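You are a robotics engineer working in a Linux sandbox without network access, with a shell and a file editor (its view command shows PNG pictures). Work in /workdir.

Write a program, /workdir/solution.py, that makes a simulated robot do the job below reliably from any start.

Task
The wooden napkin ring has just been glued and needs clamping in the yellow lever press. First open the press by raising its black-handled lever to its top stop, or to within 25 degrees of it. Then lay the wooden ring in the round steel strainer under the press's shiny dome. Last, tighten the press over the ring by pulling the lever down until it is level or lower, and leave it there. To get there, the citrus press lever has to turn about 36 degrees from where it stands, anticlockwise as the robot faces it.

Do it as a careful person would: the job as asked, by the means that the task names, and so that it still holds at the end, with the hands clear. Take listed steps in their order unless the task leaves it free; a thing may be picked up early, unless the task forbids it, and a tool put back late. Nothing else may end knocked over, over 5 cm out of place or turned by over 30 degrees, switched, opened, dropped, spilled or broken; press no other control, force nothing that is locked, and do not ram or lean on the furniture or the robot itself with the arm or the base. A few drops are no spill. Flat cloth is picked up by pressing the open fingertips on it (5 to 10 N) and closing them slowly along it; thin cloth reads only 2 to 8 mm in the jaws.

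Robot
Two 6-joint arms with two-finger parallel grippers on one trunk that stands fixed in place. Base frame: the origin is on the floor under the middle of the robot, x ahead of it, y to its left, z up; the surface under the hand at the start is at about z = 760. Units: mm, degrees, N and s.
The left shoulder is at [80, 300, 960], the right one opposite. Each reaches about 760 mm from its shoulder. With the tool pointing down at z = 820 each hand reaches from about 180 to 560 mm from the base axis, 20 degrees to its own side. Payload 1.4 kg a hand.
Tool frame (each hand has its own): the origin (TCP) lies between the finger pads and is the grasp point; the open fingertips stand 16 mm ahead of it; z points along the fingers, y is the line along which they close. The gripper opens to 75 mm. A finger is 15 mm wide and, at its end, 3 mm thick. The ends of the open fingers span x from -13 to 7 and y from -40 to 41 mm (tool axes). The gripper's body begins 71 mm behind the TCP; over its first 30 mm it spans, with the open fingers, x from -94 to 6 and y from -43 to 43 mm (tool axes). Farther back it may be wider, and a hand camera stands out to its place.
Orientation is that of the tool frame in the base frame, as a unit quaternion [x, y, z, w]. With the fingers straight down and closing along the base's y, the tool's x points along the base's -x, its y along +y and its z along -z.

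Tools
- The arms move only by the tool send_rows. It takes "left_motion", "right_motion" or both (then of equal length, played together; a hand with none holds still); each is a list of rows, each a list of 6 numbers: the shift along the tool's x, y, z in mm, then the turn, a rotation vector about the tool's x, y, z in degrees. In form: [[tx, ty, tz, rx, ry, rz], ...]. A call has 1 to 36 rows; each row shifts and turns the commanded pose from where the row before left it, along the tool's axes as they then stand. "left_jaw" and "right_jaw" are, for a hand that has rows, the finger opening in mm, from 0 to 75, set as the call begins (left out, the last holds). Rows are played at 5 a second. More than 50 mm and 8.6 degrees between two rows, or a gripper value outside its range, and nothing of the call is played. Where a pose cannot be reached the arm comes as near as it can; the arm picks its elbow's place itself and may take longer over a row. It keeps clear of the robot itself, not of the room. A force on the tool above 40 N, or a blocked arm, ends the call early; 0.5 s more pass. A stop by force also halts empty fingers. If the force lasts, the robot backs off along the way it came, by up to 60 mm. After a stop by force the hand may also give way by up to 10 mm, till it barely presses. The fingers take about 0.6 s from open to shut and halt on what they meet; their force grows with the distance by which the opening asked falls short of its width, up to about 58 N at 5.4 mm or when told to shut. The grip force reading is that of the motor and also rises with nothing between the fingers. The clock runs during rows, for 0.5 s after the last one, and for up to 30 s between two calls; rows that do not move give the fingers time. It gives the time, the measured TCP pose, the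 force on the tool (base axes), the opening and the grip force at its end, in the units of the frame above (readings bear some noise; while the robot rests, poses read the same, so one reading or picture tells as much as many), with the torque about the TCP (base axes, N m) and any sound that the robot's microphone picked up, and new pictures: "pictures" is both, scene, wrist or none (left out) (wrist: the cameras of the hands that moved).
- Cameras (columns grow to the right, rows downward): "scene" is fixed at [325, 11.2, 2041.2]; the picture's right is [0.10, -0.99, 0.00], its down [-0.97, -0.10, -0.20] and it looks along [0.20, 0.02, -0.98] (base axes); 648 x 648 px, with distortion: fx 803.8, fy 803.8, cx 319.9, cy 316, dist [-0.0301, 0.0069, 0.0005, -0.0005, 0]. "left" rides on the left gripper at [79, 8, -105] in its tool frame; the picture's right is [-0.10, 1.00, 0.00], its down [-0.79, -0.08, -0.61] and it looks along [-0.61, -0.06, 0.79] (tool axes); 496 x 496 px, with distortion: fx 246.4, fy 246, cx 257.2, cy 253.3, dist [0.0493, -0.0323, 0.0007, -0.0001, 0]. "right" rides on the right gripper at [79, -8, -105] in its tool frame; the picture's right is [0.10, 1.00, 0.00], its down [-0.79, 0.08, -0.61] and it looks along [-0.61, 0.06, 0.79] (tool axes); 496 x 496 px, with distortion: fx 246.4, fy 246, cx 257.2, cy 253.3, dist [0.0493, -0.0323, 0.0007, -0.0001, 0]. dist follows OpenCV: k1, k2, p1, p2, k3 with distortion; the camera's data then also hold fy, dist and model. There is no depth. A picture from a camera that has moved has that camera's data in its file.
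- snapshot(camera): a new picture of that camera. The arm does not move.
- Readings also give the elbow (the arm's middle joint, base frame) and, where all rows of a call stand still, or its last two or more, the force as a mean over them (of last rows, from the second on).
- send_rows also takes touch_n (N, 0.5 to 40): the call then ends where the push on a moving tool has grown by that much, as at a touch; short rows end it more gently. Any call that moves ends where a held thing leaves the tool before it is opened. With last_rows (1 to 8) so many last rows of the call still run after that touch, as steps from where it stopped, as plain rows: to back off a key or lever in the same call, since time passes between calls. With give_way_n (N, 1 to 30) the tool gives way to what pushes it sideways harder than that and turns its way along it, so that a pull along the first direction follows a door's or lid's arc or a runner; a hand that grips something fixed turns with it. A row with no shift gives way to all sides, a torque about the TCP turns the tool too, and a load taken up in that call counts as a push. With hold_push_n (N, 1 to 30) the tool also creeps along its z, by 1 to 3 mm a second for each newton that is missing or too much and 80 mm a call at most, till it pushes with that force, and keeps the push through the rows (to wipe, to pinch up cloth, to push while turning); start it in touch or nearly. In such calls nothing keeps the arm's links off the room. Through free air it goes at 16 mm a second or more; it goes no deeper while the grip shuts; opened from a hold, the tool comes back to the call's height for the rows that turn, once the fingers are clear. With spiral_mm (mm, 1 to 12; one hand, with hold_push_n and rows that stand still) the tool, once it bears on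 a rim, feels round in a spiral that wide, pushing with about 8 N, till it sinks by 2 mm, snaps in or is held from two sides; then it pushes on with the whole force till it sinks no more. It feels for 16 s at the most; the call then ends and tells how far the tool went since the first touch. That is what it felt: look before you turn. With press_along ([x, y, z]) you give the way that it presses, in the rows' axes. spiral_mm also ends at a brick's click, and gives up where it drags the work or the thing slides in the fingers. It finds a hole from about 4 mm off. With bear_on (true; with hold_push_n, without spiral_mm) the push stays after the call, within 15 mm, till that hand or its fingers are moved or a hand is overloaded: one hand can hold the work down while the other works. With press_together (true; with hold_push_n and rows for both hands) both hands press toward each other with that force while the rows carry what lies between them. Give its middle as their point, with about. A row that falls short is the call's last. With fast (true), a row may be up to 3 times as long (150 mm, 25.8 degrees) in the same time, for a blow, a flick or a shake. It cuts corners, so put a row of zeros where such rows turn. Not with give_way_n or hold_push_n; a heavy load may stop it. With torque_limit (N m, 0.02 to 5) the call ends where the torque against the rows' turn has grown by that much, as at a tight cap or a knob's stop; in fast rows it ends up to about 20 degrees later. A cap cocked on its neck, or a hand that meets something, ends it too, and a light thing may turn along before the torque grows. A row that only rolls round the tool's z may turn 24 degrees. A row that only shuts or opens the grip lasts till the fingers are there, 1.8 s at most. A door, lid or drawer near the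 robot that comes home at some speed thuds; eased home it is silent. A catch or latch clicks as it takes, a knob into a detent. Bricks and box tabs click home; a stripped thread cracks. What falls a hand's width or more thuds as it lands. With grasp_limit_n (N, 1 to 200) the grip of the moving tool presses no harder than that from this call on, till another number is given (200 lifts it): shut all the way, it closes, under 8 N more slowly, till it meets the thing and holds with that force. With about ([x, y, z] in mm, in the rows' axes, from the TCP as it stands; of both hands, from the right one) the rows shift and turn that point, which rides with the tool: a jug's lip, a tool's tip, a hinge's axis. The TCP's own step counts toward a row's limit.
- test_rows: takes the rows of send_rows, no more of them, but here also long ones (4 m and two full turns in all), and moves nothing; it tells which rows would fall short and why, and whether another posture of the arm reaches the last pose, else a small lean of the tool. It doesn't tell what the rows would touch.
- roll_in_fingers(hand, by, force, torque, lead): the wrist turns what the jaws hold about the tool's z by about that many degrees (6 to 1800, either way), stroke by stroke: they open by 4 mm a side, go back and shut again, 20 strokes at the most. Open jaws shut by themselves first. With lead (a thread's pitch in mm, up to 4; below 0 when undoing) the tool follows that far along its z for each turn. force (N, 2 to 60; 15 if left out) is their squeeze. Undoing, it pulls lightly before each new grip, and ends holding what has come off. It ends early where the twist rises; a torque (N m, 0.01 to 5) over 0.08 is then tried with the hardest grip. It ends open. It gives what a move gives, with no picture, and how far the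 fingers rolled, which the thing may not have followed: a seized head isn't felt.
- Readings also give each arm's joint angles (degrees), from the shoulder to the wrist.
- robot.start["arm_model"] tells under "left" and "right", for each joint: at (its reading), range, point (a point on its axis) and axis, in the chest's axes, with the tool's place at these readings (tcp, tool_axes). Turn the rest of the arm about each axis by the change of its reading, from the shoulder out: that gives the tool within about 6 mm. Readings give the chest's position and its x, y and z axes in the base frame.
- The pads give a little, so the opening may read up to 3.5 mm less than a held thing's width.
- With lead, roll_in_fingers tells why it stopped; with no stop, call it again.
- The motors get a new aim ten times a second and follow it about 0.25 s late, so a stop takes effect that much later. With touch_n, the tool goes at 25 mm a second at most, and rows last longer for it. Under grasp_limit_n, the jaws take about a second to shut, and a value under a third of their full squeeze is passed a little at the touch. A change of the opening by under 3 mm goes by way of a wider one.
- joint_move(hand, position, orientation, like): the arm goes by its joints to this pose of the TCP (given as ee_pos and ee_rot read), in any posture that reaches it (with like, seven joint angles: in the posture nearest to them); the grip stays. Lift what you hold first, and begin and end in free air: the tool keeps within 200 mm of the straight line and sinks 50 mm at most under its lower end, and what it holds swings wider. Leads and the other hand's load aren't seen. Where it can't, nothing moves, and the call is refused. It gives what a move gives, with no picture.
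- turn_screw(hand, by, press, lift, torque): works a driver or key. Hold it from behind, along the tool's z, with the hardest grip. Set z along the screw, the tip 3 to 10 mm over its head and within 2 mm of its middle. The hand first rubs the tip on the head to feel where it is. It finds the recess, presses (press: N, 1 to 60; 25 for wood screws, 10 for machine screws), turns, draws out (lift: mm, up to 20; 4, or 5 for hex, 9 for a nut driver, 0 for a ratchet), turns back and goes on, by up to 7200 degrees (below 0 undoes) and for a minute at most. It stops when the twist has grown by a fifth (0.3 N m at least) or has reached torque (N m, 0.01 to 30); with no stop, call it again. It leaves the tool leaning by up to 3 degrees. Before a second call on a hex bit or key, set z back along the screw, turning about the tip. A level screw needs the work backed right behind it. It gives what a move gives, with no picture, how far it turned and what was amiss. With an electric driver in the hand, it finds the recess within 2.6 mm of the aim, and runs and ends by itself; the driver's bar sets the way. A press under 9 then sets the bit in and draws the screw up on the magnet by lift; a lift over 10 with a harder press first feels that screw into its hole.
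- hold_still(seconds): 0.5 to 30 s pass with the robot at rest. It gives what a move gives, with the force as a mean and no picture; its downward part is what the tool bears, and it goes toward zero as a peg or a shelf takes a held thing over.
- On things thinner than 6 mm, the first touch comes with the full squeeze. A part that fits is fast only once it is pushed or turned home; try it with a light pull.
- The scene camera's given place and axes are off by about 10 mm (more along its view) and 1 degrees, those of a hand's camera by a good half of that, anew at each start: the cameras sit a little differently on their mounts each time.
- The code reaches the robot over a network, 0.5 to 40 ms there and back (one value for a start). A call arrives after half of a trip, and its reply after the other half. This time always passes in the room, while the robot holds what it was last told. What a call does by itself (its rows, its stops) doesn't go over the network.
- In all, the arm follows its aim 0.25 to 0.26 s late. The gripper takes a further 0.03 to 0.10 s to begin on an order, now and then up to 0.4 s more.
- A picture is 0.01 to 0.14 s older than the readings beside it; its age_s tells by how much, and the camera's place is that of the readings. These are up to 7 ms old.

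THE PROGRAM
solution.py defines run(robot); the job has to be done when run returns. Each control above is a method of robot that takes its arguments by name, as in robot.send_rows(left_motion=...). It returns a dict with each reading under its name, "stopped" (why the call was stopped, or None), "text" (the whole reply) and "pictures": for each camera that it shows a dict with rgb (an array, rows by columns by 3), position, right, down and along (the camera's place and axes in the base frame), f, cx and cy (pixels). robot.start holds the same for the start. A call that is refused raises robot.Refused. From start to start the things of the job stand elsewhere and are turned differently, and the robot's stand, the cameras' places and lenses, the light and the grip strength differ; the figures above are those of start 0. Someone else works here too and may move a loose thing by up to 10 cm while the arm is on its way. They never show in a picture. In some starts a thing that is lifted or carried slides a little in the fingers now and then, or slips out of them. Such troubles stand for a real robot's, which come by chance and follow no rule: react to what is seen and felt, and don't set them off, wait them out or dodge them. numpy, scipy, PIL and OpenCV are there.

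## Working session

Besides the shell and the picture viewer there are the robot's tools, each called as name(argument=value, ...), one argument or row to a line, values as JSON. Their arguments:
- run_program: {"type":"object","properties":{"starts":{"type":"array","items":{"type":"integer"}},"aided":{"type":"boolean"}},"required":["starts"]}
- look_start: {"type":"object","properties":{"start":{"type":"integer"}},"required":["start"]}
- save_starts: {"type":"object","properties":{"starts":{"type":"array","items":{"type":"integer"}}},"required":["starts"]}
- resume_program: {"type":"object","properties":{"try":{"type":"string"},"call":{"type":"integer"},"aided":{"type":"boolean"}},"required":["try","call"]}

Start 0 reads:
t: 0.0
left_ee_pos: [398.9, 297.4, 885.0]
left_ee_rot: [0.004, 1.0, -0.004, 0.004]
left_contact_force: [-0.2, -1.0, 0.5]
left_ft_torque: [0.03, -0.04, 0.0]
left_finger_gap: 75.0
left_grasp_force: 0.0
left_joint angles: [0.3, 26.8, 0.0, 93.2, 59.7, 89.6, -0.2]
left_elbow: [199.0, 299.1, 1195.9]
right_ee_pos: [397.5, -298.0, 884.2]
right_ee_rot: [-0.005, 1.0, 0.001, 0.001]
right_contact_force: [-0.1, -0.1, 0.7]
right_ft_torque: [0.0, 0.0, -0.02]
right_finger_gap: 75.0
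right_grasp_force: 0.0
right_joint angles: [0.3, 26.8, 0.0, 93.3, 59.8, 89.9, -0.2]
right_elbow: [199.1, -299.0, 1196.1]
chest position: [0.1, 0.0, 959.9]
chest axes: [[1.0, 0.0, 0.0], [0.0, 1.0, 0.0], [0.0, 0.0, 1.0]]
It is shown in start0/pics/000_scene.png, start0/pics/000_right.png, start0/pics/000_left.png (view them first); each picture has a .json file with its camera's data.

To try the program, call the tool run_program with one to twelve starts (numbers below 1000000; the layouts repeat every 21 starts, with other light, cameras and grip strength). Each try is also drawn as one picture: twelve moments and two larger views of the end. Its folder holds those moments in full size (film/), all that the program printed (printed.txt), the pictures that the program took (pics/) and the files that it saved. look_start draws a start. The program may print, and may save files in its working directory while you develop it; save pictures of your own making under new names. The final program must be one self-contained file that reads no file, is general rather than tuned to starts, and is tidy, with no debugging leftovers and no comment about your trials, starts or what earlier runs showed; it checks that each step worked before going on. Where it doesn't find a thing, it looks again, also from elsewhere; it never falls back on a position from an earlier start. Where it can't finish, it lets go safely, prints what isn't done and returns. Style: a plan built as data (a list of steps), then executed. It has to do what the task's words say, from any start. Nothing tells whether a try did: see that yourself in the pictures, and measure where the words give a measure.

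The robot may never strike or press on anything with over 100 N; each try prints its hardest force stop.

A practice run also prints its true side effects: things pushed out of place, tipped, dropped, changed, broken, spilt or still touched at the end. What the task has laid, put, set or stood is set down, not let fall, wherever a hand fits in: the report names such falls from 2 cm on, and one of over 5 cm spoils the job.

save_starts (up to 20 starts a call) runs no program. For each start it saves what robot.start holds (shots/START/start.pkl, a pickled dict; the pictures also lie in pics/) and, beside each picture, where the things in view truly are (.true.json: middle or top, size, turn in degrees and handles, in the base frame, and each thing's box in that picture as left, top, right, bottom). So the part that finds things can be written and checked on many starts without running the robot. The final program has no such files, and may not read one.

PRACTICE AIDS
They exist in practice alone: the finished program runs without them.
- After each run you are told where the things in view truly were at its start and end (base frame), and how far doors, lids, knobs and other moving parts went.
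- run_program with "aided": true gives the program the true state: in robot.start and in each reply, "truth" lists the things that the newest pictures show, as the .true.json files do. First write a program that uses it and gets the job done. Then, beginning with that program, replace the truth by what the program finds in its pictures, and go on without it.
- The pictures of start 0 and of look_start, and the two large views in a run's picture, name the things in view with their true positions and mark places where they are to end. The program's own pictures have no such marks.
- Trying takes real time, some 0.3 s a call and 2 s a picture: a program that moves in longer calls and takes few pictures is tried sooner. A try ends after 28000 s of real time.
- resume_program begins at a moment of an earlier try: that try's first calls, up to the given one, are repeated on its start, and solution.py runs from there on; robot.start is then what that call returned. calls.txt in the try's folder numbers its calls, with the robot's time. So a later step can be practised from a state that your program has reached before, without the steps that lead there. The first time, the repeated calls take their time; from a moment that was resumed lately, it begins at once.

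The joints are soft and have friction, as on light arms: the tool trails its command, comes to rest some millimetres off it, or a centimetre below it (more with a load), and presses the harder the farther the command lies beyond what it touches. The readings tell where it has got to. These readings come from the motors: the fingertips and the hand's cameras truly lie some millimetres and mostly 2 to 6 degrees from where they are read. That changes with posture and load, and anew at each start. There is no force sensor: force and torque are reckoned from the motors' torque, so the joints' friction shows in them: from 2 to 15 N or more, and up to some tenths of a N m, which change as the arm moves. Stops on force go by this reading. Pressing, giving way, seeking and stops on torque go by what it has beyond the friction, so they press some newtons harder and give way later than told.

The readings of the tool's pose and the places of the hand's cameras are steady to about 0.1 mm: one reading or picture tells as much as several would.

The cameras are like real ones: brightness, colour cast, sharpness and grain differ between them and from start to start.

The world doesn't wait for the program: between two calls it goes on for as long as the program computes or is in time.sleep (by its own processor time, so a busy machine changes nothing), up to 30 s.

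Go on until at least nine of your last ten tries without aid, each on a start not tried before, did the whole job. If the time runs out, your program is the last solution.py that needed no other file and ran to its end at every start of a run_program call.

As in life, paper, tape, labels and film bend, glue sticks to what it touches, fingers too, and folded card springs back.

```bash
cd /workdir; ls -laR . | head -50; cat start0/pics/*.json
```

```text
.:
total 16
drwxr-xr-x  4 agent agent 4096 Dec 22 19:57 .
drwxr-xr-x 22 root  root  4096 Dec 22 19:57 ..
drwxr-xr-x  2 agent agent 4096 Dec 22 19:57 pics
drwxr-xr-x  3 agent agent 4096 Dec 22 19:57 start0

./pics:
total 8
drwxr-xr-x 2 agent agent 4096 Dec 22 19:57 .
drwxr-xr-x 4 agent agent 4096 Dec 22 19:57 ..

./start0:
total 12
drwxr-xr-x 3 agent agent 4096 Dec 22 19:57 .
drwxr-xr-x 4 agent agent 4096 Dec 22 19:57 ..
drwxr-xr-x 2 agent agent 4096 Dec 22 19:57 pics

./start0/pics:
total 1124
drwxr-xr-x 2 agent agent   4096 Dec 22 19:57 .
drwxr-xr-x 3 agent agent   4096 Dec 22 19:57 ..
-rw-r--r-- 1 agent agent    276 Jan  1  1970 000_left.json
-rw-r--r-- 1 agent agent 321238 Jan  1  1970 000_left.png
-rw-r--r-- 1 agent agent    274 Jan  1  1970 000_right.json
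-rw-r--r-- 1 agent agent 309010 Jan  1  1970 000_right.png
-rw-r--r-- 1 agent agent    274 Jan  1  1970 000_scene.json
-rw-r--r-- 1 agent agent 493997 Jan  1  1970 000_scene.png
{"position": [318.8, 307.0, 989.2], "right": [0.1049, 0.9944, -0.0063], "down": [0.7828, -0.0788, 0.6173], "along": [0.6134, -0.0698, -0.7867], "f": 246.4, "cx": 257.2, "cy": 253.3, "fy": 246.0, "dist": [0.0493, -0.0323, 0.0007, -0.0001, 0], "model": "radial", "age_s": 0.032}{"position": [319.4, -308.1, 989.4], "right": [-0.1074, 0.9943, 0.001], "down": [0.7857, 0.0842, 0.6129], "along": [0.6092, 0.0667, -0.7903], "f": 246.4, "cx": 257.2, "cy": 253.3, "fy": 246.0, "dist": [0.0493, -0.0323, 0.0007, -0.0001, 0], "model": "radial", "age_s": 0.024}{"position": [325.0, 11.2, 2041.2], "right": [0.1033, -0.9947, 0.0], "down": [-0.9749, -0.1012, -0.1982], "along": [0.1971, 0.0205, -0.9802], "f": 803.8, "cx": 319.9, "cy": 316.0, "fy": 803.8, "dist": [-0.0301, 0.0069, 0.0005, -0.0005, 0], "model": "radial", "age_s": 0.097}
```

View /workdir/start0/pics/000_scene.png

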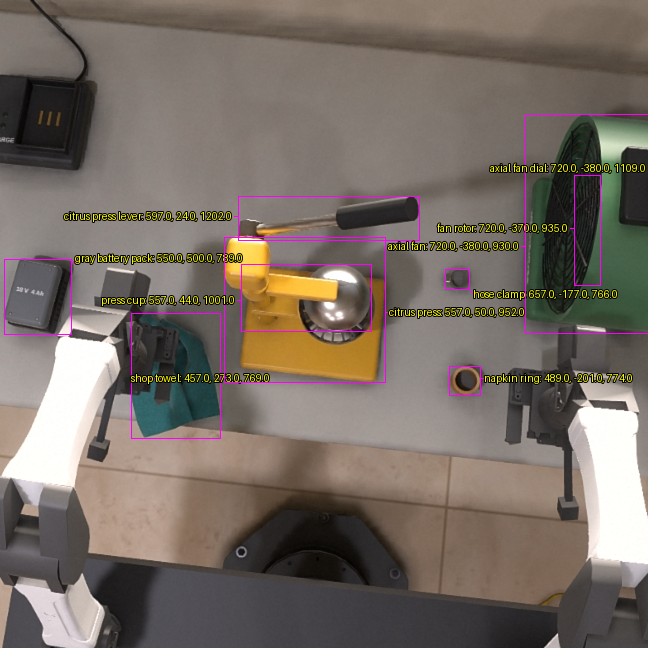

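View /workdir/start0/pics/000_right.png

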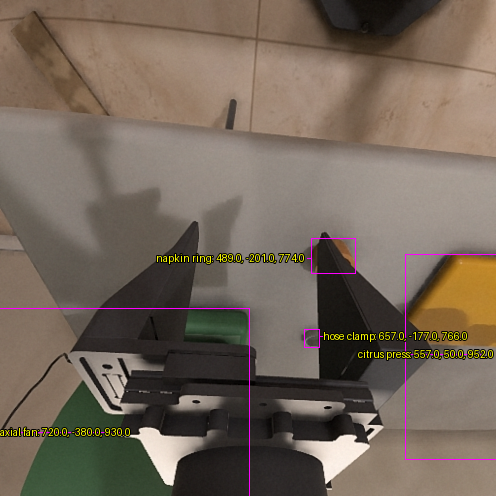

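View /workdir/start0/pics/000_left.png

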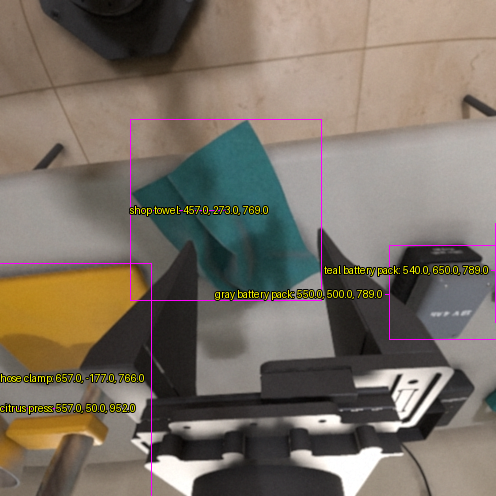

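save_starts(
  starts=[0,1,2,3,4,5,6,7,8,9,10,11,12,13,14,15,16,17,18,19],
)

```text
shots/0: start.pkl, pics/000_scene.true.json, pics/000_right.true.json, pics/000_left.true.json
shots/1: start.pkl, pics/000_scene.true.json, pics/000_right.true.json, pics/000_left.true.json
shots/2: start.pkl, pics/000_scene.true.json, pics/000_right.true.json, pics/000_left.true.json
shots/3: start.pkl, pics/000_scene.true.json, pics/000_right.true.json, pics/000_left.true.json
shots/4: start.pkl, pics/000_scene.true.json, pics/000_right.true.json, pics/000_left.true.json
shots/5: start.pkl, pics/000_scene.true.json, pics/000_right.true.json, pics/000_left.true.json
shots/6: start.pkl, pics/000_scene.true.json, pics/000_right.true.json, pics/000_left.true.json
shots/7: start.pkl, pics/000_scene.true.json, pics/000_right.true.json, pics/000_left.true.json
shots/8: start.pkl, pics/000_scene.true.json, pics/000_right.true.json, pics/000_left.true.json
shots/9: start.pkl, pics/000_scene.true.json, pics/000_right.true.json, pics/000_left.true.json
shots/10: start.pkl, pics/000_scene.true.json, pics/000_right.true.json, pics/000_left.true.json
shots/11: start.pkl, pics/000_scene.true.json, pics/000_right.true.json, pics/000_left.true.json
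shots/12: start.pkl, pics/000_scene.true.json, pics/000_right.true.json, pics/000_left.true.json
shots/13: start.pkl, pics/000_scene.true.json, pics/000_right.true.json, pics/000_left.true.json
shots/14: start.pkl, pics/000_scene.true.json, pics/000_right.true.json, pics/000_left.true.json
shots/15: start.pkl, pics/000_scene.true.json, pics/000_right.true.json, pics/000_left.true.json
shots/16: start.pkl, pics/000_scene.true.json, pics/000_right.true.json, pics/000_left.true.json
shots/17: start.pkl, pics/000_scene.true.json, pics/000_right.true.json, pics/000_left.true.json
shots/18: start.pkl, pics/000_scene.true.json, pics/000_right.true.json, pics/000_left.true.json
shots/19: start.pkl, pics/000_scene.true.json, pics/000_right.true.json, pics/000_left.true.json
```

```bash
cd /workdir; ls -R shots | head -40; cat shots/0/pics/*scene*.true.json; nproc; free -g; python3 -c "import cv2, scipy, numpy; print(cv2.__version__, scipy.__version__, numpy.__version__)"; pip list 2>/dev/null
```

```text
shots:
0
1
10
11
12
13
14
15
16
17
18
19
2
3
4
5
6
7
8
9

shots/0:
pics
start.pkl

shots/0/pics:
000_left.json
000_left.png
000_left.true.json
000_right.json
000_right.png
000_right.true.json
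000_scene.json
000_scene.png
000_scene.true.json

shots/1:
pics
start.pkl
{"time_s": 0.0, "things": [{"name": "citrus press lever", "centre": [597.0, 24.0, 1202.0], "handles": [[597.0, -23.0, 1240.0]], "moves": "turns", "axis": [1.0, 0.0, 0.0], "pivot": [597.0, 125.0, 1120.0], "now": 46.3, "shut_open": [0.0, 100.0], "box": [238, 196, 419, 240]}, {"name": "napkin ring", "centre": [489.0, -201.0, 774.0], "size": [44.0, 44.0, 28.0], "yaw": 70.0, "tilt": 0, "foot_top_z": [760.0, 788.0], "box": [449, 366, 480, 395]}, {"name": "shop towel", "centre": [457.0, 273.0, 769.0], "corners": [[345.0, 301.0, 748.0], [394.0, 182.0, 762.0], [539.0, 295.0, 765.0], [517.0, 375.0, 762.0]], "top_z": 791.0, "own_corners": [[499.0, 294.0, 761.0], [517.0, 375.0, 762.0], [345.0, 301.0, 748.0], [394.0, 182.0, 762.0]], "lies_open": 0.6, "box": [131, 313, 220, 438]}, {"name": "gray battery pack", "centre": [550.0, 500.0, 789.0], "size": [72.0, 108.0, 58.0], "yaw": -95.0, "tilt": 0, "foot_top_z": [760.0, 818.0], "box": [4, 259, 71, 334]}, {"name": "citrus press", "centre": [557.0, 50.0, 952.0], "size": [170.0, 220.0, 385.0], "yaw": 0.0, "tilt": 0, "foot_top_z": [760.0, 1145.0], "box": [224, 237, 385, 382]}, {"name": "hose clamp", "centre": [657.0, -177.0, 766.0], "size": [38.0, 32.0, 12.0], "yaw": 90.0, "tilt": 0, "foot_top_z": [760.0, 772.0], "box": [445, 269, 469, 289]}, {"name": "press cup", "centre": [557.0, 44.0, 1001.0], "moves": "slides", "axis": [0.0, 0.0, -1.0], "now": 51.0, "shut_open": [0.0, 110.0], "box": [241, 264, 371, 331]}, {"name": "fan rotor", "centre": [720.0, -370.0, 935.0], "moves": "turns", "axis": [0.0, -1.0, 0.0], "pivot": [720.0, -380.0, 935.0], "now": 0.0, "shut_open": [0.0, 360.0], "box": [574, 175, 600, 285]}, {"name": "axial fan", "centre": [720.0, -380.0, 930.0], "size":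 [300.0, 180.0, 340.0], "yaw": -180.0, "tilt": 0, "foot_top_z": [760.0, 1100.0], "box": [525, 114, 656, 333]}, {"name": "teal battery pack", "centre": [540.0, 650.0, 789.0], "size": [72.0, 108.0, 58.0], "yaw": -95.0, "tilt": 0, "foot_top_z": [760.0, 818.0]}, {"name": "axial fan dial", "centre": [720.0, -380.0, 1109.0], "handles": [[720.0, -380.0, 1117.0]], "moves": "turns", "axis": [0.0, 0.0, -1.0], "pivot": [720.0, -380.0, 1100.0], "now": 0.0, "shut_open": [0.0, 90.0], "box": [651, 175, 655, 193]}]}2
               total        used        free      shared  buff/cache   available
Mem:               3           0           3           0           0           3
Swap:              0           0           0
4.12.0 1.16.1 2.3.5
```

```bash
cd /workdir; cat > sum.py <<'E'
import json,pickle,sys,glob
import numpy as np
for s in sorted(int(x.split('/')[1]) for x in glob.glob('shots/*')):
    t=json.load(open(f'shots/{s}/pics/000_scene.true.json'))['things']
    st=pickle.load(open(f'shots/{s}/start.pkl','rb'))
    print('---',s, st['pictures']['scene']['position'], st['left_ee_pos'], st['chest position'] if 'chest position' in st else None)
    for x in t:
        if any(k in x['name'] for k in('press','napkin')):
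            print('  ',{k:v for k,v in x.items() if k not in('box','moves','tilt')})
    print('    others:',[(x['name'],x['centre']) for x in t if not any(k in x['name'] for k in('press','napkin'))])
E
python3 sum.py; python3 -c "
import pickle
st=pickle.load(open('shots/0/start.pkl','rb'))
for k,v in st.items():
    if k!='pictures': print(k,repr(v))
print({k:(v if k!='rgb' else v.shape) for k,v in st['pictures']['scene'].items()})
"
```

```text
--- 0 [ 325.    11.2 2041.2] [398.9, 297.4, 885.0] [0.1, 0.0, 959.9]
   {'name': 'citrus press lever', 'centre': [597.0, 24.0, 1202.0], 'handles': [[597.0, -23.0, 1240.0]], 'axis': [1.0, 0.0, 0.0], 'pivot': [597.0, 125.0, 1120.0], 'now': 46.3, 'shut_open': [0.0, 100.0]}
   {'name': 'napkin ring', 'centre': [489.0, -201.0, 774.0], 'size': [44.0, 44.0, 28.0], 'yaw': 70.0, 'foot_top_z': [760.0, 788.0]}
   {'name': 'citrus press', 'centre': [557.0, 50.0, 952.0], 'size': [170.0, 220.0, 385.0], 'yaw': 0.0, 'foot_top_z': [760.0, 1145.0]}
   {'name': 'press cup', 'centre': [557.0, 44.0, 1001.0], 'axis': [0.0, 0.0, -1.0], 'now': 51.0, 'shut_open': [0.0, 110.0]}
    others: [('shop towel', [457.0, 273.0, 769.0]), ('gray battery pack', [550.0, 500.0, 789.0]), ('hose clamp', [657.0, -177.0, 766.0]), ('fan rotor', [720.0, -370.0, 935.0]), ('axial fan', [720.0, -380.0, 930.0]), ('teal battery pack', [540.0, 650.0, 789.0]), ('axial fan dial', [720.0, -380.0, 1109.0])]
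--- 1 [ 280.5  265.2 2038.3] [396.4, 297.4, 884.8] [0.0, -0.1, 959.9]
   {'name': 'citrus press lever', 'centre': [540.0, -106.0, 1202.0], 'handles': [[540.0, -153.0, 1240.0]], 'axis': [1.0, 0.0, 0.0], 'pivot': [540.0, -5.0, 1120.0], 'now': 46.3, 'shut_open': [0.0, 100.0]}
   {'name': 'napkin ring', 'centre': [466.0, -259.0, 774.0], 'size': [44.0, 44.0, 28.0], 'yaw': 35.0, 'foot_top_z': [760.0, 788.0]}
   {'name': 'press strainer', 'top': [500.0, -115.0, 906.0], 'size': [100.0, 100.0], 'yaw': 0.0}
   {'name': 'citrus press', 'centre': [500.0, -80.0, 952.0], 'size': [170.0, 220.0, 385.0], 'yaw': 0.0, 'foot_top_z': [760.0, 1145.0]}
   {'name': 'press cup', 'centre': [500.0, -86.0, 1001.0], 'axis': [0.0, 0.0, -1.0], 'now': 51.0, 'shut_open': [0.0, 110.0]}
    others: [('shop towel', [457.0, 223.0, 769.0]), ('hose clamp', [600.0, -307.0, 766.0]), ('gray battery pack', [550.0, 450.0, 789.0]), ('teal battery pack', [540.0, 600.0, 789.0]), ('fan rotor', [720.0, -420.0, 935.0]), ('axial fan', [720.0, -430.0, 930.0]), ('axial fan dial', [720.0, -430.0, 1109.0])]
--- 2 [ 196.4  242.  2018.4] [398.2, 297.2, 885.2] [-0.0, 0.1, 960.0]
   {'name': 'citrus press lever', 'centre': [622.0, -26.0, 1202.0], 'handles': [[622.0, -73.0, 1240.0]], 'axis': [1.0, 0.0, 0.0], 'pivot': [622.0, 75.0, 1120.0], 'now': 46.3, 'shut_open': [0.0, 100.0]}
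   {'name': 'napkin ring', 'centre': [527.0, -280.0, 774.0], 'size': [44.0, 44.0, 28.0], 'yaw': -149.0, 'foot_top_z': [760.0, 788.0]}
   {'name': 'press strainer', 'top': [582.0, -35.0, 906.0], 'size': [100.0, 100.0], 'yaw': 0.0}
   {'name': 'citrus press', 'centre': [582.0, 0.0, 952.0], 'size': [170.0, 220.0, 385.0], 'yaw': 0.0, 'foot_top_z': [760.0, 1145.0]}
   {'name': 'press cup', 'centre': [582.0, -6.0, 1001.0], 'axis': [0.0, 0.0, -1.0], 'now': 51.0, 'shut_open': [0.0, 110.0]}
    others: [('shop towel', [507.0, 223.0, 769.0]), ('gray battery pack', [600.0, 450.0, 789.0]), ('hose clamp', [682.0, -227.0, 766.0]), ('teal battery pack', [590.0, 600.0, 789.0]), ('fan rotor', [770.0, -420.0, 935.0]), ('axial fan', [770.0, -430.0, 930.0])]
--- 3 [ 239.6  -90.3 2024.2] [397.5, 298.1, 885.2] [-0.3, 0.0, 960.1]
   {'name': 'citrus press lever', 'centre': [590.0, -22.0, 1202.0], 'handles': [[590.0, -69.0, 1240.0]], 'axis': [1.0, 0.0, 0.0], 'pivot': [590.0, 79.0, 1120.0], 'now': 46.3, 'shut_open': [0.0, 100.0]}
   {'name': 'napkin ring', 'centre': [481.0, -202.0, 774.0], 'size': [44.0, 44.0, 28.0], 'yaw': -160.0, 'foot_top_z': [760.0, 788.0]}
   {'name': 'press strainer', 'top': [550.0, -31.0, 906.0], 'size': [100.0, 100.0], 'yaw': 0.0}
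   {'name': 'citrus press', 'centre': [550.0, 4.0, 952.0], 'size': [170.0, 220.0, 385.0], 'yaw': 0.0, 'foot_top_z': [760.0, 1145.0]}
   {'name': 'press cup', 'centre': [550.0, -2.0, 1001.0], 'axis': [0.0, 0.0, -1.0], 'now': 51.0, 'shut_open': [0.0, 110.0]}
    others: [('shop towel', [507.0, 273.0, 769.0]), ('hose clamp', [650.0, -223.0, 766.0]), ('gray battery pack', [600.0, 500.0, 789.0]), ('fan rotor', [770.0, -370.0, 935.0]), ('axial fan', [770.0, -380.0, 930.0]), ('teal battery pack', [590.0, 650.0, 789.0])]
--- 4 [ 169.7  210.6 2017.4] [398.7, 297.7, 885.4] [-0.1, 0.0, 959.9]
   {'name': 'citrus press lever', 'centre': [590.0, -97.0, 1202.0], 'handles': [[590.0, -144.0, 1240.0]], 'axis': [1.0, 0.0, 0.0], 'pivot': [590.0, 4.0, 1120.0], 'now': 46.3, 'shut_open': [0.0, 100.0]}
   {'name': 'napkin ring', 'centre': [476.0, -258.0, 774.0], 'size': [44.0, 44.0, 28.0], 'yaw': -20.0, 'foot_top_z': [760.0, 788.0]}
   {'name': 'press strainer', 'top': [550.0, -106.0, 906.0], 'size': [100.0, 100.0], 'yaw': 0.0}
   {'name': 'citrus press', 'centre': [550.0, -71.0, 952.0], 'size': [170.0, 220.0, 385.0], 'yaw': 0.0, 'foot_top_z': [760.0, 1145.0]}
   {'name': 'press cup', 'centre': [550.0, -77.0, 1001.0], 'axis': [0.0, 0.0, -1.0], 'now': 51.0, 'shut_open': [0.0, 110.0]}
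    others: [('shop towel', [507.0, 223.0, 769.0]), ('gray battery pack', [600.0, 450.0, 789.0]), ('hose clamp', [650.0, -298.0, 766.0]), ('teal battery pack', [590.0, 600.0, 789.0]), ('fan rotor', [770.0, -420.0, 935.0]), ('axial fan', [770.0, -430.0, 930.0])]
--- 5 [ 232.3  262.6 2034.3] [398.4, 297.9, 885.2] [-0.1, -0.1, 959.9]
   {'name': 'citrus press lever', 'centre': [590.0, -136.0, 1202.0], 'handles': [[590.0, -183.0, 1240.0]], 'axis': [1.0, 0.0, 0.0], 'pivot': [590.0, -35.0, 1120.0], 'now': 46.3, 'shut_open': [0.0, 100.0]}
   {'name': 'napkin ring', 'centre': [460.0, -312.0, 774.0], 'size': [44.0, 44.0, 28.0], 'yaw': -65.0, 'foot_top_z': [760.0, 788.0]}
   {'name': 'press strainer', 'top': [550.0, -145.0, 906.0], 'size': [100.0, 100.0], 'yaw': 0.0}
   {'name': 'citrus press', 'centre': [550.0, -110.0, 952.0], 'size': [170.0, 220.0, 385.0], 'yaw': 0.0, 'foot_top_z': [760.0, 1145.0]}
   {'name': 'press cup', 'centre': [550.0, -116.0, 1001.0], 'axis': [0.0, 0.0, -1.0], 'now': 51.0, 'shut_open': [0.0, 110.0]}
    others: [('shop towel', [507.0, 173.0, 769.0]), ('gray battery pack', [600.0, 400.0, 789.0]), ('hose clamp', [650.0, -337.0, 766.0]), ('teal battery pack', [590.0, 550.0, 789.0]), ('fan rotor', [770.0, -470.0, 935.0]), ('axial fan', [770.0, -480.0, 930.0])]
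--- 6 [ 166.8   42.4 2023.3] [396.4, 297.4, 884.5] [0.0, 0.0, 960.1]
   {'name': 'citrus press lever', 'centre': [572.0, 124.0, 1202.0], 'handles': [[572.0, 77.0, 1240.0]], 'axis': [1.0, 0.0, 0.0], 'pivot': [572.0, 225.0, 1120.0], 'now': 46.3, 'shut_open': [0.0, 100.0]}
   {'name': 'napkin ring', 'centre': [393.0, -90.0, 774.0], 'size': [44.0, 44.0, 28.0], 'yaw': 32.0, 'foot_top_z': [760.0, 788.0]}
   {'name': 'press strainer', 'top': [532.0, 115.0, 906.0], 'size': [100.0, 100.0], 'yaw': 0.0}
   {'name': 'citrus press', 'centre': [532.0, 150.0, 952.0], 'size': [170.0, 220.0, 385.0], 'yaw': 0.0, 'foot_top_z': [760.0, 1145.0]}
   {'name': 'press cup', 'centre': [532.0, 144.0, 1001.0], 'axis': [0.0, 0.0, -1.0], 'now': 51.0, 'shut_open': [0.0, 110.0]}
    others: [('shop towel', [457.0, 373.0, 769.0]), ('axial fan', [720.0, -280.0, 930.0]), ('fan rotor', [720.0, -270.0, 935.0]), ('hose clamp', [632.0, -77.0, 766.0]), ('gray battery pack', [550.0, 600.0, 789.0]), ('axial fan dial', [720.0, -280.0, 1109.0])]
--- 7 [ 349.    82.7 2067. ] [396.6, 296.9, 885.5] [0.1, -0.2, 960.0]
   {'name': 'citrus press lever', 'centre': [577.0, -26.0, 1202.0], 'handles': [[577.0, -73.0, 1240.0]], 'axis': [1.0, 0.0, 0.0], 'pivot': [577.0, 75.0, 1120.0], 'now': 46.3, 'shut_open': [0.0, 100.0]}
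   {'name': 'napkin ring', 'centre': [490.0, -248.0, 774.0], 'size': [44.0, 44.0, 28.0], 'yaw': -74.0, 'foot_top_z': [760.0, 788.0]}
   {'name': 'press strainer', 'top': [537.0, -35.0, 906.0], 'size': [100.0, 100.0], 'yaw': 0.0}
   {'name': 'citrus press', 'centre': [537.0, 0.0, 952.0], 'size': [170.0, 220.0, 385.0], 'yaw': 0.0, 'foot_top_z': [760.0, 1145.0]}
   {'name': 'press cup', 'centre': [537.0, -6.0, 1001.0], 'axis': [0.0, 0.0, -1.0], 'now': 51.0, 'shut_open': [0.0, 110.0]}
    others: [('shop towel', [557.0, 223.0, 769.0]), ('hose clamp', [637.0, -227.0, 766.0]), ('gray battery pack', [650.0, 450.0, 789.0]), ('teal battery pack', [640.0, 600.0, 789.0]), ('fan rotor', [820.0, -420.0, 935.0]), ('axial fan', [820.0, -430.0, 930.0])]
--- 8 [ 1.3740e+02 -5.0000e-01  1.9805e+03] [397.9, 300.9, 885.6] [-0.3, 0.0, 960.0]
   {'name': 'citrus press lever', 'centre': [551.0, 74.0, 1202.0], 'handles': [[551.0, 27.0, 1240.0]], 'axis': [1.0, 0.0, 0.0], 'pivot': [551.0, 175.0, 1120.0], 'now': 46.3, 'shut_open': [0.0, 100.0]}
   {'name': 'napkin ring', 'centre': [472.0, -89.0, 774.0], 'size': [44.0, 44.0, 28.0], 'yaw': 29.0, 'foot_top_z': [760.0, 788.0]}
   {'name': 'press strainer', 'top': [511.0, 65.0, 906.0], 'size': [100.0, 100.0], 'yaw': 0.0}
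   {'name': 'citrus press', 'centre': [511.0, 100.0, 952.0], 'size': [170.0, 220.0, 385.0], 'yaw': 0.0, 'foot_top_z': [760.0, 1145.0]}
   {'name': 'press cup', 'centre': [511.0, 94.0, 1001.0], 'axis': [0.0, 0.0, -1.0], 'now': 51.0, 'shut_open': [0.0, 110.0]}
    others: [('shop towel', [407.0, 323.0, 769.0]), ('axial fan', [670.0, -330.0, 930.0]), ('gray battery pack', [500.0, 550.0, 789.0]), ('hose clamp', [611.0, -127.0, 766.0]), ('axial fan dial', [670.0, -330.0, 1109.0])]
--- 9 [  44.6 -110.8 1993.7] [398.0, 300.7, 885.7] [-0.0, -0.1, 959.9]
   {'name': 'citrus press lever', 'centre': [547.0, 74.0, 1202.0], 'handles': [[547.0, 27.0, 1240.0]], 'axis': [1.0, 0.0, 0.0], 'pivot': [547.0, 175.0, 1120.0], 'now': 46.3, 'shut_open': [0.0, 100.0]}
   {'name': 'napkin ring', 'centre': [342.0, -59.0, 774.0], 'size': [44.0, 44.0, 28.0], 'yaw': 82.0, 'foot_top_z': [760.0, 788.0]}
   {'name': 'press strainer', 'top': [507.0, 65.0, 906.0], 'size': [100.0, 100.0], 'yaw': 0.0}
   {'name': 'citrus press', 'centre': [507.0, 100.0, 952.0], 'size': [170.0, 220.0, 385.0], 'yaw': 0.0, 'foot_top_z': [760.0, 1145.0]}
   {'name': 'press cup', 'centre': [507.0, 94.0, 1001.0], 'axis': [0.0, 0.0, -1.0], 'now': 51.0, 'shut_open': [0.0, 110.0]}
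    others: [('shop towel', [407.0, 323.0, 769.0]), ('axial fan', [670.0, -330.0, 930.0]), ('gray battery pack', [500.0, 550.0, 789.0]), ('hose clamp', [607.0, -127.0, 766.0]), ('axial fan dial', [670.0, -330.0, 1109.0]), ('teal battery pack', [490.0, 700.0, 789.0])]
--- 10 [ 142.   -35.9 2007.3] [397.6, 297.4, 885.2] [-0.0, 0.1, 960.1]
   {'name': 'citrus press lever', 'centre': [546.0, -26.0, 1202.0], 'handles': [[546.0, -73.0, 1240.0]], 'axis': [1.0, 0.0, 0.0], 'pivot': [546.0, 75.0, 1120.0], 'now': 46.3, 'shut_open': [0.0, 100.0]}
   {'name': 'napkin ring', 'centre': [463.0, -193.0, 774.0], 'size': [44.0, 44.0, 28.0], 'yaw': -95.0, 'foot_top_z': [760.0, 788.0]}
   {'name': 'citrus press', 'centre': [506.0, 0.0, 952.0], 'size': [170.0, 220.0, 385.0], 'yaw': 0.0, 'foot_top_z': [760.0, 1145.0]}
   {'name': 'press cup', 'centre': [506.0, -6.0, 1001.0], 'axis': [0.0, 0.0, -1.0], 'now': 51.0, 'shut_open': [0.0, 110.0]}
    others: [('shop towel', [507.0, 223.0, 769.0]), ('hose clamp', [606.0, -227.0, 766.0]), ('gray battery pack', [600.0, 450.0, 789.0]), ('teal battery pack', [590.0, 600.0, 789.0]), ('fan rotor', [770.0, -420.0, 935.0]), ('axial fan', [770.0, -430.0, 930.0])]
--- 11 [ 283.4 -226.6 1997.6] [399.3, 298.2, 885.6] [-0.0, -0.0, 960.0]
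   {'name': 'citrus press lever', 'centre': [532.0, -26.0, 1202.0], 'handles': [[532.0, -73.0, 1240.0]], 'axis': [1.0, 0.0, 0.0], 'pivot': [532.0, 75.0, 1120.0], 'now': 46.3, 'shut_open': [0.0, 100.0]}
   {'name': 'napkin ring', 'centre': [457.0, -159.0, 774.0], 'size': [44.0, 44.0, 28.0], 'yaw': -140.0, 'foot_top_z': [760.0, 788.0]}
   {'name': 'citrus press', 'centre': [492.0, 0.0, 952.0], 'size': [170.0, 220.0, 385.0], 'yaw': 0.0, 'foot_top_z': [760.0, 1145.0]}
   {'name': 'press cup', 'centre': [492.0, -6.0, 1001.0], 'axis': [0.0, 0.0, -1.0], 'now': 51.0, 'shut_open': [0.0, 110.0]}
    others: [('shop towel', [507.0, 223.0, 769.0]), ('hose clamp', [592.0, -227.0, 766.0]), ('gray battery pack', [600.0, 450.0, 789.0]), ('teal battery pack', [590.0, 600.0, 789.0]), ('axial fan', [770.0, -430.0, 930.0])]
--- 12 [ 313.   115.3 2024.4] [398.3, 297.9, 885.2] [0.2, 0.0, 960.2]
   {'name': 'citrus press lever', 'centre': [635.0, -76.0, 1202.0], 'handles': [[635.0, -123.0, 1240.0]], 'axis': [1.0, 0.0, 0.0], 'pivot': [635.0, 25.0, 1120.0], 'now': 46.3, 'shut_open': [0.0, 100.0]}
   {'name': 'napkin ring', 'centre': [569.0, -202.0, 774.0], 'size': [44.0, 44.0, 28.0], 'yaw': -174.0, 'foot_top_z': [760.0, 788.0]}
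   {'name': 'press strainer', 'top': [595.0, -85.0, 906.0], 'size': [100.0, 100.0], 'yaw': 0.0}
   {'name': 'citrus press', 'centre': [595.0, -50.0, 952.0], 'size': [170.0, 220.0, 385.0], 'yaw': 0.0, 'foot_top_z': [760.0, 1145.0]}
   {'name': 'press cup', 'centre': [595.0, -56.0, 1001.0], 'axis': [0.0, 0.0, -1.0], 'now': 51.0, 'shut_open': [0.0, 110.0]}
    others: [('shop towel', [507.0, 173.0, 769.0]), ('gray battery pack', [600.0, 400.0, 789.0]), ('hose clamp', [695.0, -277.0, 766.0]), ('teal battery pack', [590.0, 550.0, 789.0]), ('fan rotor', [770.0, -470.0, 935.0]), ('axial fan', [770.0, -480.0, 930.0])]
--- 13 [  91.3 -144.1 1990.2] [397.0, 297.7, 885.1] [0.0, -0.0, 959.9]
   {'name': 'citrus press lever', 'centre': [555.0, -26.0, 1202.0], 'handles': [[555.0, -73.0, 1240.0]], 'axis': [1.0, 0.0, 0.0], 'pivot': [555.0, 75.0, 1120.0], 'now': 46.3, 'shut_open': [0.0, 100.0]}
   {'name': 'napkin ring', 'centre': [477.0, -220.0, 774.0], 'size': [44.0, 44.0, 28.0], 'yaw': 174.0, 'foot_top_z': [760.0, 788.0]}
   {'name': 'citrus press', 'centre': [515.0, 0.0, 952.0], 'size': [170.0, 220.0, 385.0], 'yaw': 0.0, 'foot_top_z': [760.0, 1145.0]}
   {'name': 'press cup', 'centre': [515.0, -6.0, 1001.0], 'axis': [0.0, 0.0, -1.0], 'now': 51.0, 'shut_open': [0.0, 110.0]}
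    others: [('shop towel', [507.0, 223.0, 769.0]), ('hose clamp', [615.0, -227.0, 766.0]), ('gray battery pack', [600.0, 450.0, 789.0]), ('teal battery pack', [590.0, 600.0, 789.0]), ('axial fan', [770.0, -430.0, 930.0])]
--- 14 [ 392.3 -212.8 2033.4] [397.8, 298.8, 885.1] [0.1, 0.1, 960.1]
   {'name': 'citrus press lever', 'centre': [631.0, -26.0, 1202.0], 'handles': [[631.0, -73.0, 1240.0]], 'axis': [1.0, 0.0, 0.0], 'pivot': [631.0, 75.0, 1120.0], 'now': 46.3, 'shut_open': [0.0, 100.0]}
   {'name': 'napkin ring', 'centre': [569.0, -218.0, 774.0], 'size': [44.0, 44.0, 28.0], 'yaw': -51.0, 'foot_top_z': [760.0, 788.0]}
   {'name': 'press strainer', 'top': [591.0, -35.0, 906.0], 'size': [100.0, 100.0], 'yaw': 0.0}
   {'name': 'citrus press', 'centre': [591.0, 0.0, 952.0], 'size': [170.0, 220.0, 385.0], 'yaw': 0.0, 'foot_top_z': [760.0, 1145.0]}
   {'name': 'press cup', 'centre': [591.0, -6.0, 1001.0], 'axis': [0.0, 0.0, -1.0], 'now': 51.0, 'shut_open': [0.0, 110.0]}
    others: [('shop towel', [457.0, 223.0, 769.0]), ('gray battery pack', [550.0, 450.0, 789.0]), ('hose clamp', [691.0, -227.0, 766.0]), ('teal battery pack', [540.0, 600.0, 789.0]), ('axial fan', [720.0, -430.0, 930.0]), ('axial fan dial', [720.0, -430.0, 1109.0])]
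--- 15 [ 263.4  197.4 2052.9] [396.1, 297.2, 884.9] [0.1, -0.1, 960.0]
   {'name': 'citrus press lever', 'centre': [540.0, -79.0, 1202.0], 'handles': [[540.0, -126.0, 1240.0]], 'axis': [1.0, 0.0, 0.0], 'pivot': [540.0, 22.0, 1120.0], 'now': 46.3, 'shut_open': [0.0, 100.0]}
   {'name': 'napkin ring', 'centre': [419.0, -263.0, 774.0], 'size': [44.0, 44.0, 28.0], 'yaw': 112.0, 'foot_top_z': [760.0, 788.0]}
   {'name': 'press strainer', 'top': [500.0, -88.0, 906.0], 'size': [100.0, 100.0], 'yaw': 0.0}
   {'name': 'citrus press', 'centre': [500.0, -53.0, 952.0], 'size': [170.0, 220.0, 385.0], 'yaw': 0.0, 'foot_top_z': [760.0, 1145.0]}
   {'name': 'press cup', 'centre': [500.0, -59.0, 1001.0], 'axis': [0.0, 0.0, -1.0], 'now': 51.0, 'shut_open': [0.0, 110.0]}
    others: [('shop towel', [457.0, 223.0, 769.0]), ('hose clamp', [600.0, -280.0, 766.0]), ('gray battery pack', [550.0, 450.0, 789.0]), ('fan rotor', [720.0, -420.0, 935.0]), ('teal battery pack', [540.0, 600.0, 789.0]), ('axial fan', [720.0, -430.0, 930.0]), ('axial fan dial', [720.0, -430.0, 1109.0])]
--- 16 [ 193.6  202.1 2056.5] [397.4, 297.7, 885.1] [0.1, -0.1, 959.9]
   {'name': 'citrus press lever', 'centre': [540.0, -86.0, 1202.0], 'handles': [[540.0, -133.0, 1240.0]], 'axis': [1.0, 0.0, 0.0], 'pivot': [540.0, 15.0, 1120.0], 'now': 46.3, 'shut_open': [0.0, 100.0]}
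   {'name': 'napkin ring', 'centre': [406.0, -326.0, 774.0], 'size': [44.0, 44.0, 28.0], 'yaw': 72.0, 'foot_top_z': [760.0, 788.0]}
   {'name': 'press strainer', 'top': [500.0, -95.0, 906.0], 'size': [100.0, 100.0], 'yaw': 0.0}
   {'name': 'citrus press', 'centre': [500.0, -60.0, 952.0], 'size': [170.0, 220.0, 385.0], 'yaw': 0.0, 'foot_top_z': [760.0, 1145.0]}
   {'name': 'press cup', 'centre': [500.0, -66.0, 1001.0], 'axis': [0.0, 0.0, -1.0], 'now': 51.0, 'shut_open': [0.0, 110.0]}
    others: [('shop towel', [457.0, 223.0, 769.0]), ('hose clamp', [600.0, -287.0, 766.0]), ('gray battery pack', [550.0, 450.0, 789.0]), ('fan rotor', [720.0, -420.0, 935.0]), ('axial fan', [720.0, -430.0, 930.0]), ('teal battery pack', [540.0, 600.0, 789.0]), ('axial fan dial', [720.0, -430.0, 1109.0])]
--- 17 [ 295.6  119.4 2066.9] [397.8, 297.5, 885.5] [-0.2, 0.0, 960.0]
   {'name': 'citrus press lever', 'centre': [540.0, -10.0, 1202.0], 'handles': [[540.0, -57.0, 1240.0]], 'axis': [1.0, 0.0, 0.0], 'pivot': [540.0, 91.0, 1120.0], 'now': 46.3, 'shut_open': [0.0, 100.0]}
   {'name': 'napkin ring', 'centre': [398.0, -258.0, 774.0], 'size': [44.0, 44.0, 28.0], 'yaw': 154.0, 'foot_top_z': [760.0, 788.0]}
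   {'name': 'citrus press', 'centre': [500.0, 16.0, 952.0], 'size': [170.0, 220.0, 385.0], 'yaw': 0.0, 'foot_top_z': [760.0, 1145.0]}
   {'name': 'press cup', 'centre': [500.0, 10.0, 1001.0], 'axis': [0.0, 0.0, -1.0], 'now': 51.0, 'shut_open': [0.0, 110.0]}
    others: [('shop towel', [457.0, 273.0, 769.0]), ('hose clamp', [600.0, -211.0, 766.0]), ('gray battery pack', [550.0, 500.0, 789.0]), ('fan rotor', [720.0, -370.0, 935.0]), ('axial fan', [720.0, -380.0, 930.0]), ('teal battery pack', [540.0, 650.0, 789.0]), ('axial fan dial', [720.0, -380.0, 1109.0])]
--- 18 [ 246.1   10.8 2084.4] [397.1, 297.1, 885.2] [-0.0, -0.1, 960.1]
   {'name': 'citrus press lever', 'centre': [499.0, -76.0, 1202.0], 'handles': [[499.0, -123.0, 1240.0]], 'axis': [1.0, 0.0, 0.0], 'pivot': [499.0, 25.0, 1120.0], 'now': 46.3, 'shut_open': [0.0, 100.0]}
   {'name': 'napkin ring', 'centre': [392.0, -287.0, 774.0], 'size': [44.0, 44.0, 28.0], 'yaw': -172.0, 'foot_top_z': [760.0, 788.0]}
   {'name': 'citrus press', 'centre': [459.0, -50.0, 952.0], 'size': [170.0, 220.0, 385.0], 'yaw': 0.0, 'foot_top_z': [760.0, 1145.0]}
   {'name': 'press cup', 'centre': [459.0, -56.0, 1001.0], 'axis': [0.0, 0.0, -1.0], 'now': 51.0, 'shut_open': [0.0, 110.0]}
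    others: [('shop towel', [457.0, 173.0, 769.0]), ('hose clamp', [559.0, -277.0, 766.0]), ('gray battery pack', [550.0, 400.0, 789.0]), ('teal battery pack', [540.0, 550.0, 789.0]), ('fan rotor', [720.0, -470.0, 935.0]), ('axial fan', [720.0, -480.0, 930.0]), ('axial fan dial', [720.0, -480.0, 1109.0])]
--- 19 [  92.2  -26.2 2033.2] [397.2, 297.8, 885.0] [-0.0, -0.2, 960.0]
   {'name': 'citrus press lever', 'centre': [590.0, -93.0, 1202.0], 'handles': [[590.0, -140.0, 1240.0]], 'axis': [1.0, 0.0, 0.0], 'pivot': [590.0, 8.0, 1120.0], 'now': 46.3, 'shut_open': [0.0, 100.0]}
   {'name': 'napkin ring', 'centre': [453.0, -286.0, 774.0], 'size': [44.0, 44.0, 28.0], 'yaw': 29.0, 'foot_top_z': [760.0, 788.0]}
   {'name': 'press strainer', 'top': [550.0, -102.0, 906.0], 'size': [100.0, 100.0], 'yaw': 0.0}
   {'name': 'citrus press', 'centre': [550.0, -67.0, 952.0], 'size': [170.0, 220.0, 385.0], 'yaw': 0.0, 'foot_top_z': [760.0, 1145.0]}
   {'name': 'press cup', 'centre': [550.0, -73.0, 1001.0], 'axis': [0.0, 0.0, -1.0], 'now': 51.0, 'shut_open': [0.0, 110.0]}
    others: [('shop towel', [507.0, 223.0, 769.0]), ('gray battery pack', [600.0, 450.0, 789.0]), ('hose clamp', [650.0, -294.0, 766.0]), ('teal battery pack', [590.0, 600.0, 789.0]), ('fan rotor', [770.0, -420.0, 935.0]), ('axial fan', [770.0, -430.0, 930.0])]
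stopped None
text 't: 0.0\nleft_ee_pos: [398.9, 297.4, 885.0]\nleft_ee_rot: [0.004, 1.0, -0.004, 0.004]\nleft_contact_force: [-0.2, -1.0, 0.5]\nleft_ft_torque: [0.03, -0.04, 0.0]\nleft_finger_gap: 75.0\nleft_grasp_force: 0.0\nleft_joint angles: [0.3, 26.8, 0.0, 93.2, 59.7, 89.6, -0.2]\nleft_elbow: [199.0, 299.1, 1195.9]\nright_ee_pos: [397.5, -298.0, 884.2]\nright_ee_rot: [-0.005, 1.0, 0.001, 0.001]\nright_contact_force: [-0.1, -0.1, 0.7]\nright_ft_torque: [0.0, 0.0, -0.02]\nright_finger_gap: 75.0\nright_grasp_force: 0.0\nright_joint angles: [0.3, 26.8, 0.0, 93.3, 59.8, 89.9, -0.2]\nright_elbow: [199.1, -299.0, 1196.1]\nchest position: [0.1, 0.0, 959.9]\nchest axes: [[1.0, 0.0, 0.0], [0.0, 1.0, 0.0], [0.0, 0.0, 1.0]]'
t 0.0
left_ee_pos [398.9, 297.4, 885.0]
left_ee_rot [0.004, 1.0, -0.004, 0.004]
left_contact_force [-0.2, -1.0, 0.5]
left_ft_torque [0.03, -0.04, 0.0]
left_finger_gap 75.0
left_grasp_force 0.0
left_joint angles [0.3, 26.8, 0.0, 93.2, 59.7, 89.6, -0.2]
left_elbow [199.0, 299.1, 1195.9]
right_ee_pos [397.5, -298.0, 884.2]
right_ee_rot [-0.005, 1.0, 0.001, 0.001]
right_contact_force [-0.1, -0.1, 0.7]
right_ft_torque [0.0, 0.0, -0.02]
right_finger_gap 75.0
right_grasp_force 0.0
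right_joint angles [0.3, 26.8, 0.0, 93.3, 59.8, 89.9, -0.2]
right_elbow [199.1, -299.0, 1196.1]
chest position [0.1, 0.0, 959.9]
chest axes [[1.0, 0.0, 0.0], [0.0, 1.0, 0.0], [0.0, 0.0, 1.0]]
arm_model {'left': {'at': [0.27, 26.76, 0.0, 93.15, 59.7, 89.64, -0.17], 'range': [[-148.0, 173.0], [-88.0, 118.0], [0.0, 0.0], [2.0, 175.0], [-88.0, 88.0], [2.0, 178.0], [-118.0, 118.0]], 'point': [[60.0, 300.0, -40.9], [80.0, 299.9, 0.0], [80.0, 299.9, 0.0], [198.9, 299.3, 235.7], [441.1, 298.2, 165.6], [481.2, 298.0, 91.8], [441.9, 298.0, 56.3]], 'axis': [[0.0, 0.0, -1.0], [0.0047, 1.0, 0.0], [0.0, 0.0, 0.0], [0.0047, 1.0, 0.0], [0.0047, 1.0, 0.0], [1.0, -0.0047, 0.0069], [-0.0068, 0.0063, 1.0]], 'slides': [False, False, False, False, False, False, False], 'tcp': [398.8, 297.5, -75.0], 'tool_axes': [[-0.9999, 0.0078, -0.0069], [0.0078, 1.0, -0.0062], [0.0068, -0.0063, -1.0]]}, 'right': {'at': [0.33, 26.83, 0.0, 93.28, 59.78, 89.91, -0.22], 'range': [[-148.0, 173.0], [-88.0, 118.0], [0.0, 0.0], [2.0, 175.0], [-88.0, 88.0], [2.0, 178.0], [-118.0, 118.0]], 'point': [[60.0, -300.0, -40.9], [80.0, -299.9, 0.0], [80.0, -299.9, 0.0], [199.2, -299.2, 235.6], [441.2, -297.8, 164.6], [480.8, -297.6, 90.6], [441.4, -297.8, 55.3]], 'axis': [[0.0, 0.0, 1.0], [-0.0057, 1.0, 0.0], [0.0, 0.0, 0.0], [-0.0057, 1.0, 0.0], [-0.0057, 1.0, 0.0], [-1.0, -0.0057, -0.0018], [0.0018, 0.0016, -1.0]], 'slides': [False, False, False, False, False, False, False], 'tcp': [397.6, -298.0, -75.8], 'tool_axes': [[-1.0, -0.0096, -0.0018], [-0.0096, 1.0, 0.0016], [0.0018, 0.0016, -1.0]]}}
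{'position': array([ 325. ,   11.2, 2041.2]), 'right': array([ 0.1033, -0.9947,  0.    ]), 'down': array([-0.9749, -0.1012, -0.1982]), 'along': array([ 0.1971,  0.0205, -0.9802]), 'f': 803.8, 'cx': 319.9, 'cy': 316.0, 'fy': 803.8, 'dist': array([-0.0301,  0.0069,  0.0005, -0.0005,  0.    ]), 'model': 'radial', 'age_s': 0.097, 'rgb': (648, 648, 3)}
```

```bash
cd /workdir; python3 -c "
from PIL import Image
for k in range(3):
    W=Image.new('RGB',(648*3,648*3))
    for i in range(9):
        s=k*9+i
        if s<20: W.paste(Image.open(f'shots/{s}/pics/000_scene.png'),(648*(i%3),648*(i//3)))
    W.save(f'm{k}.png')
"
```

```text
(no output)
```

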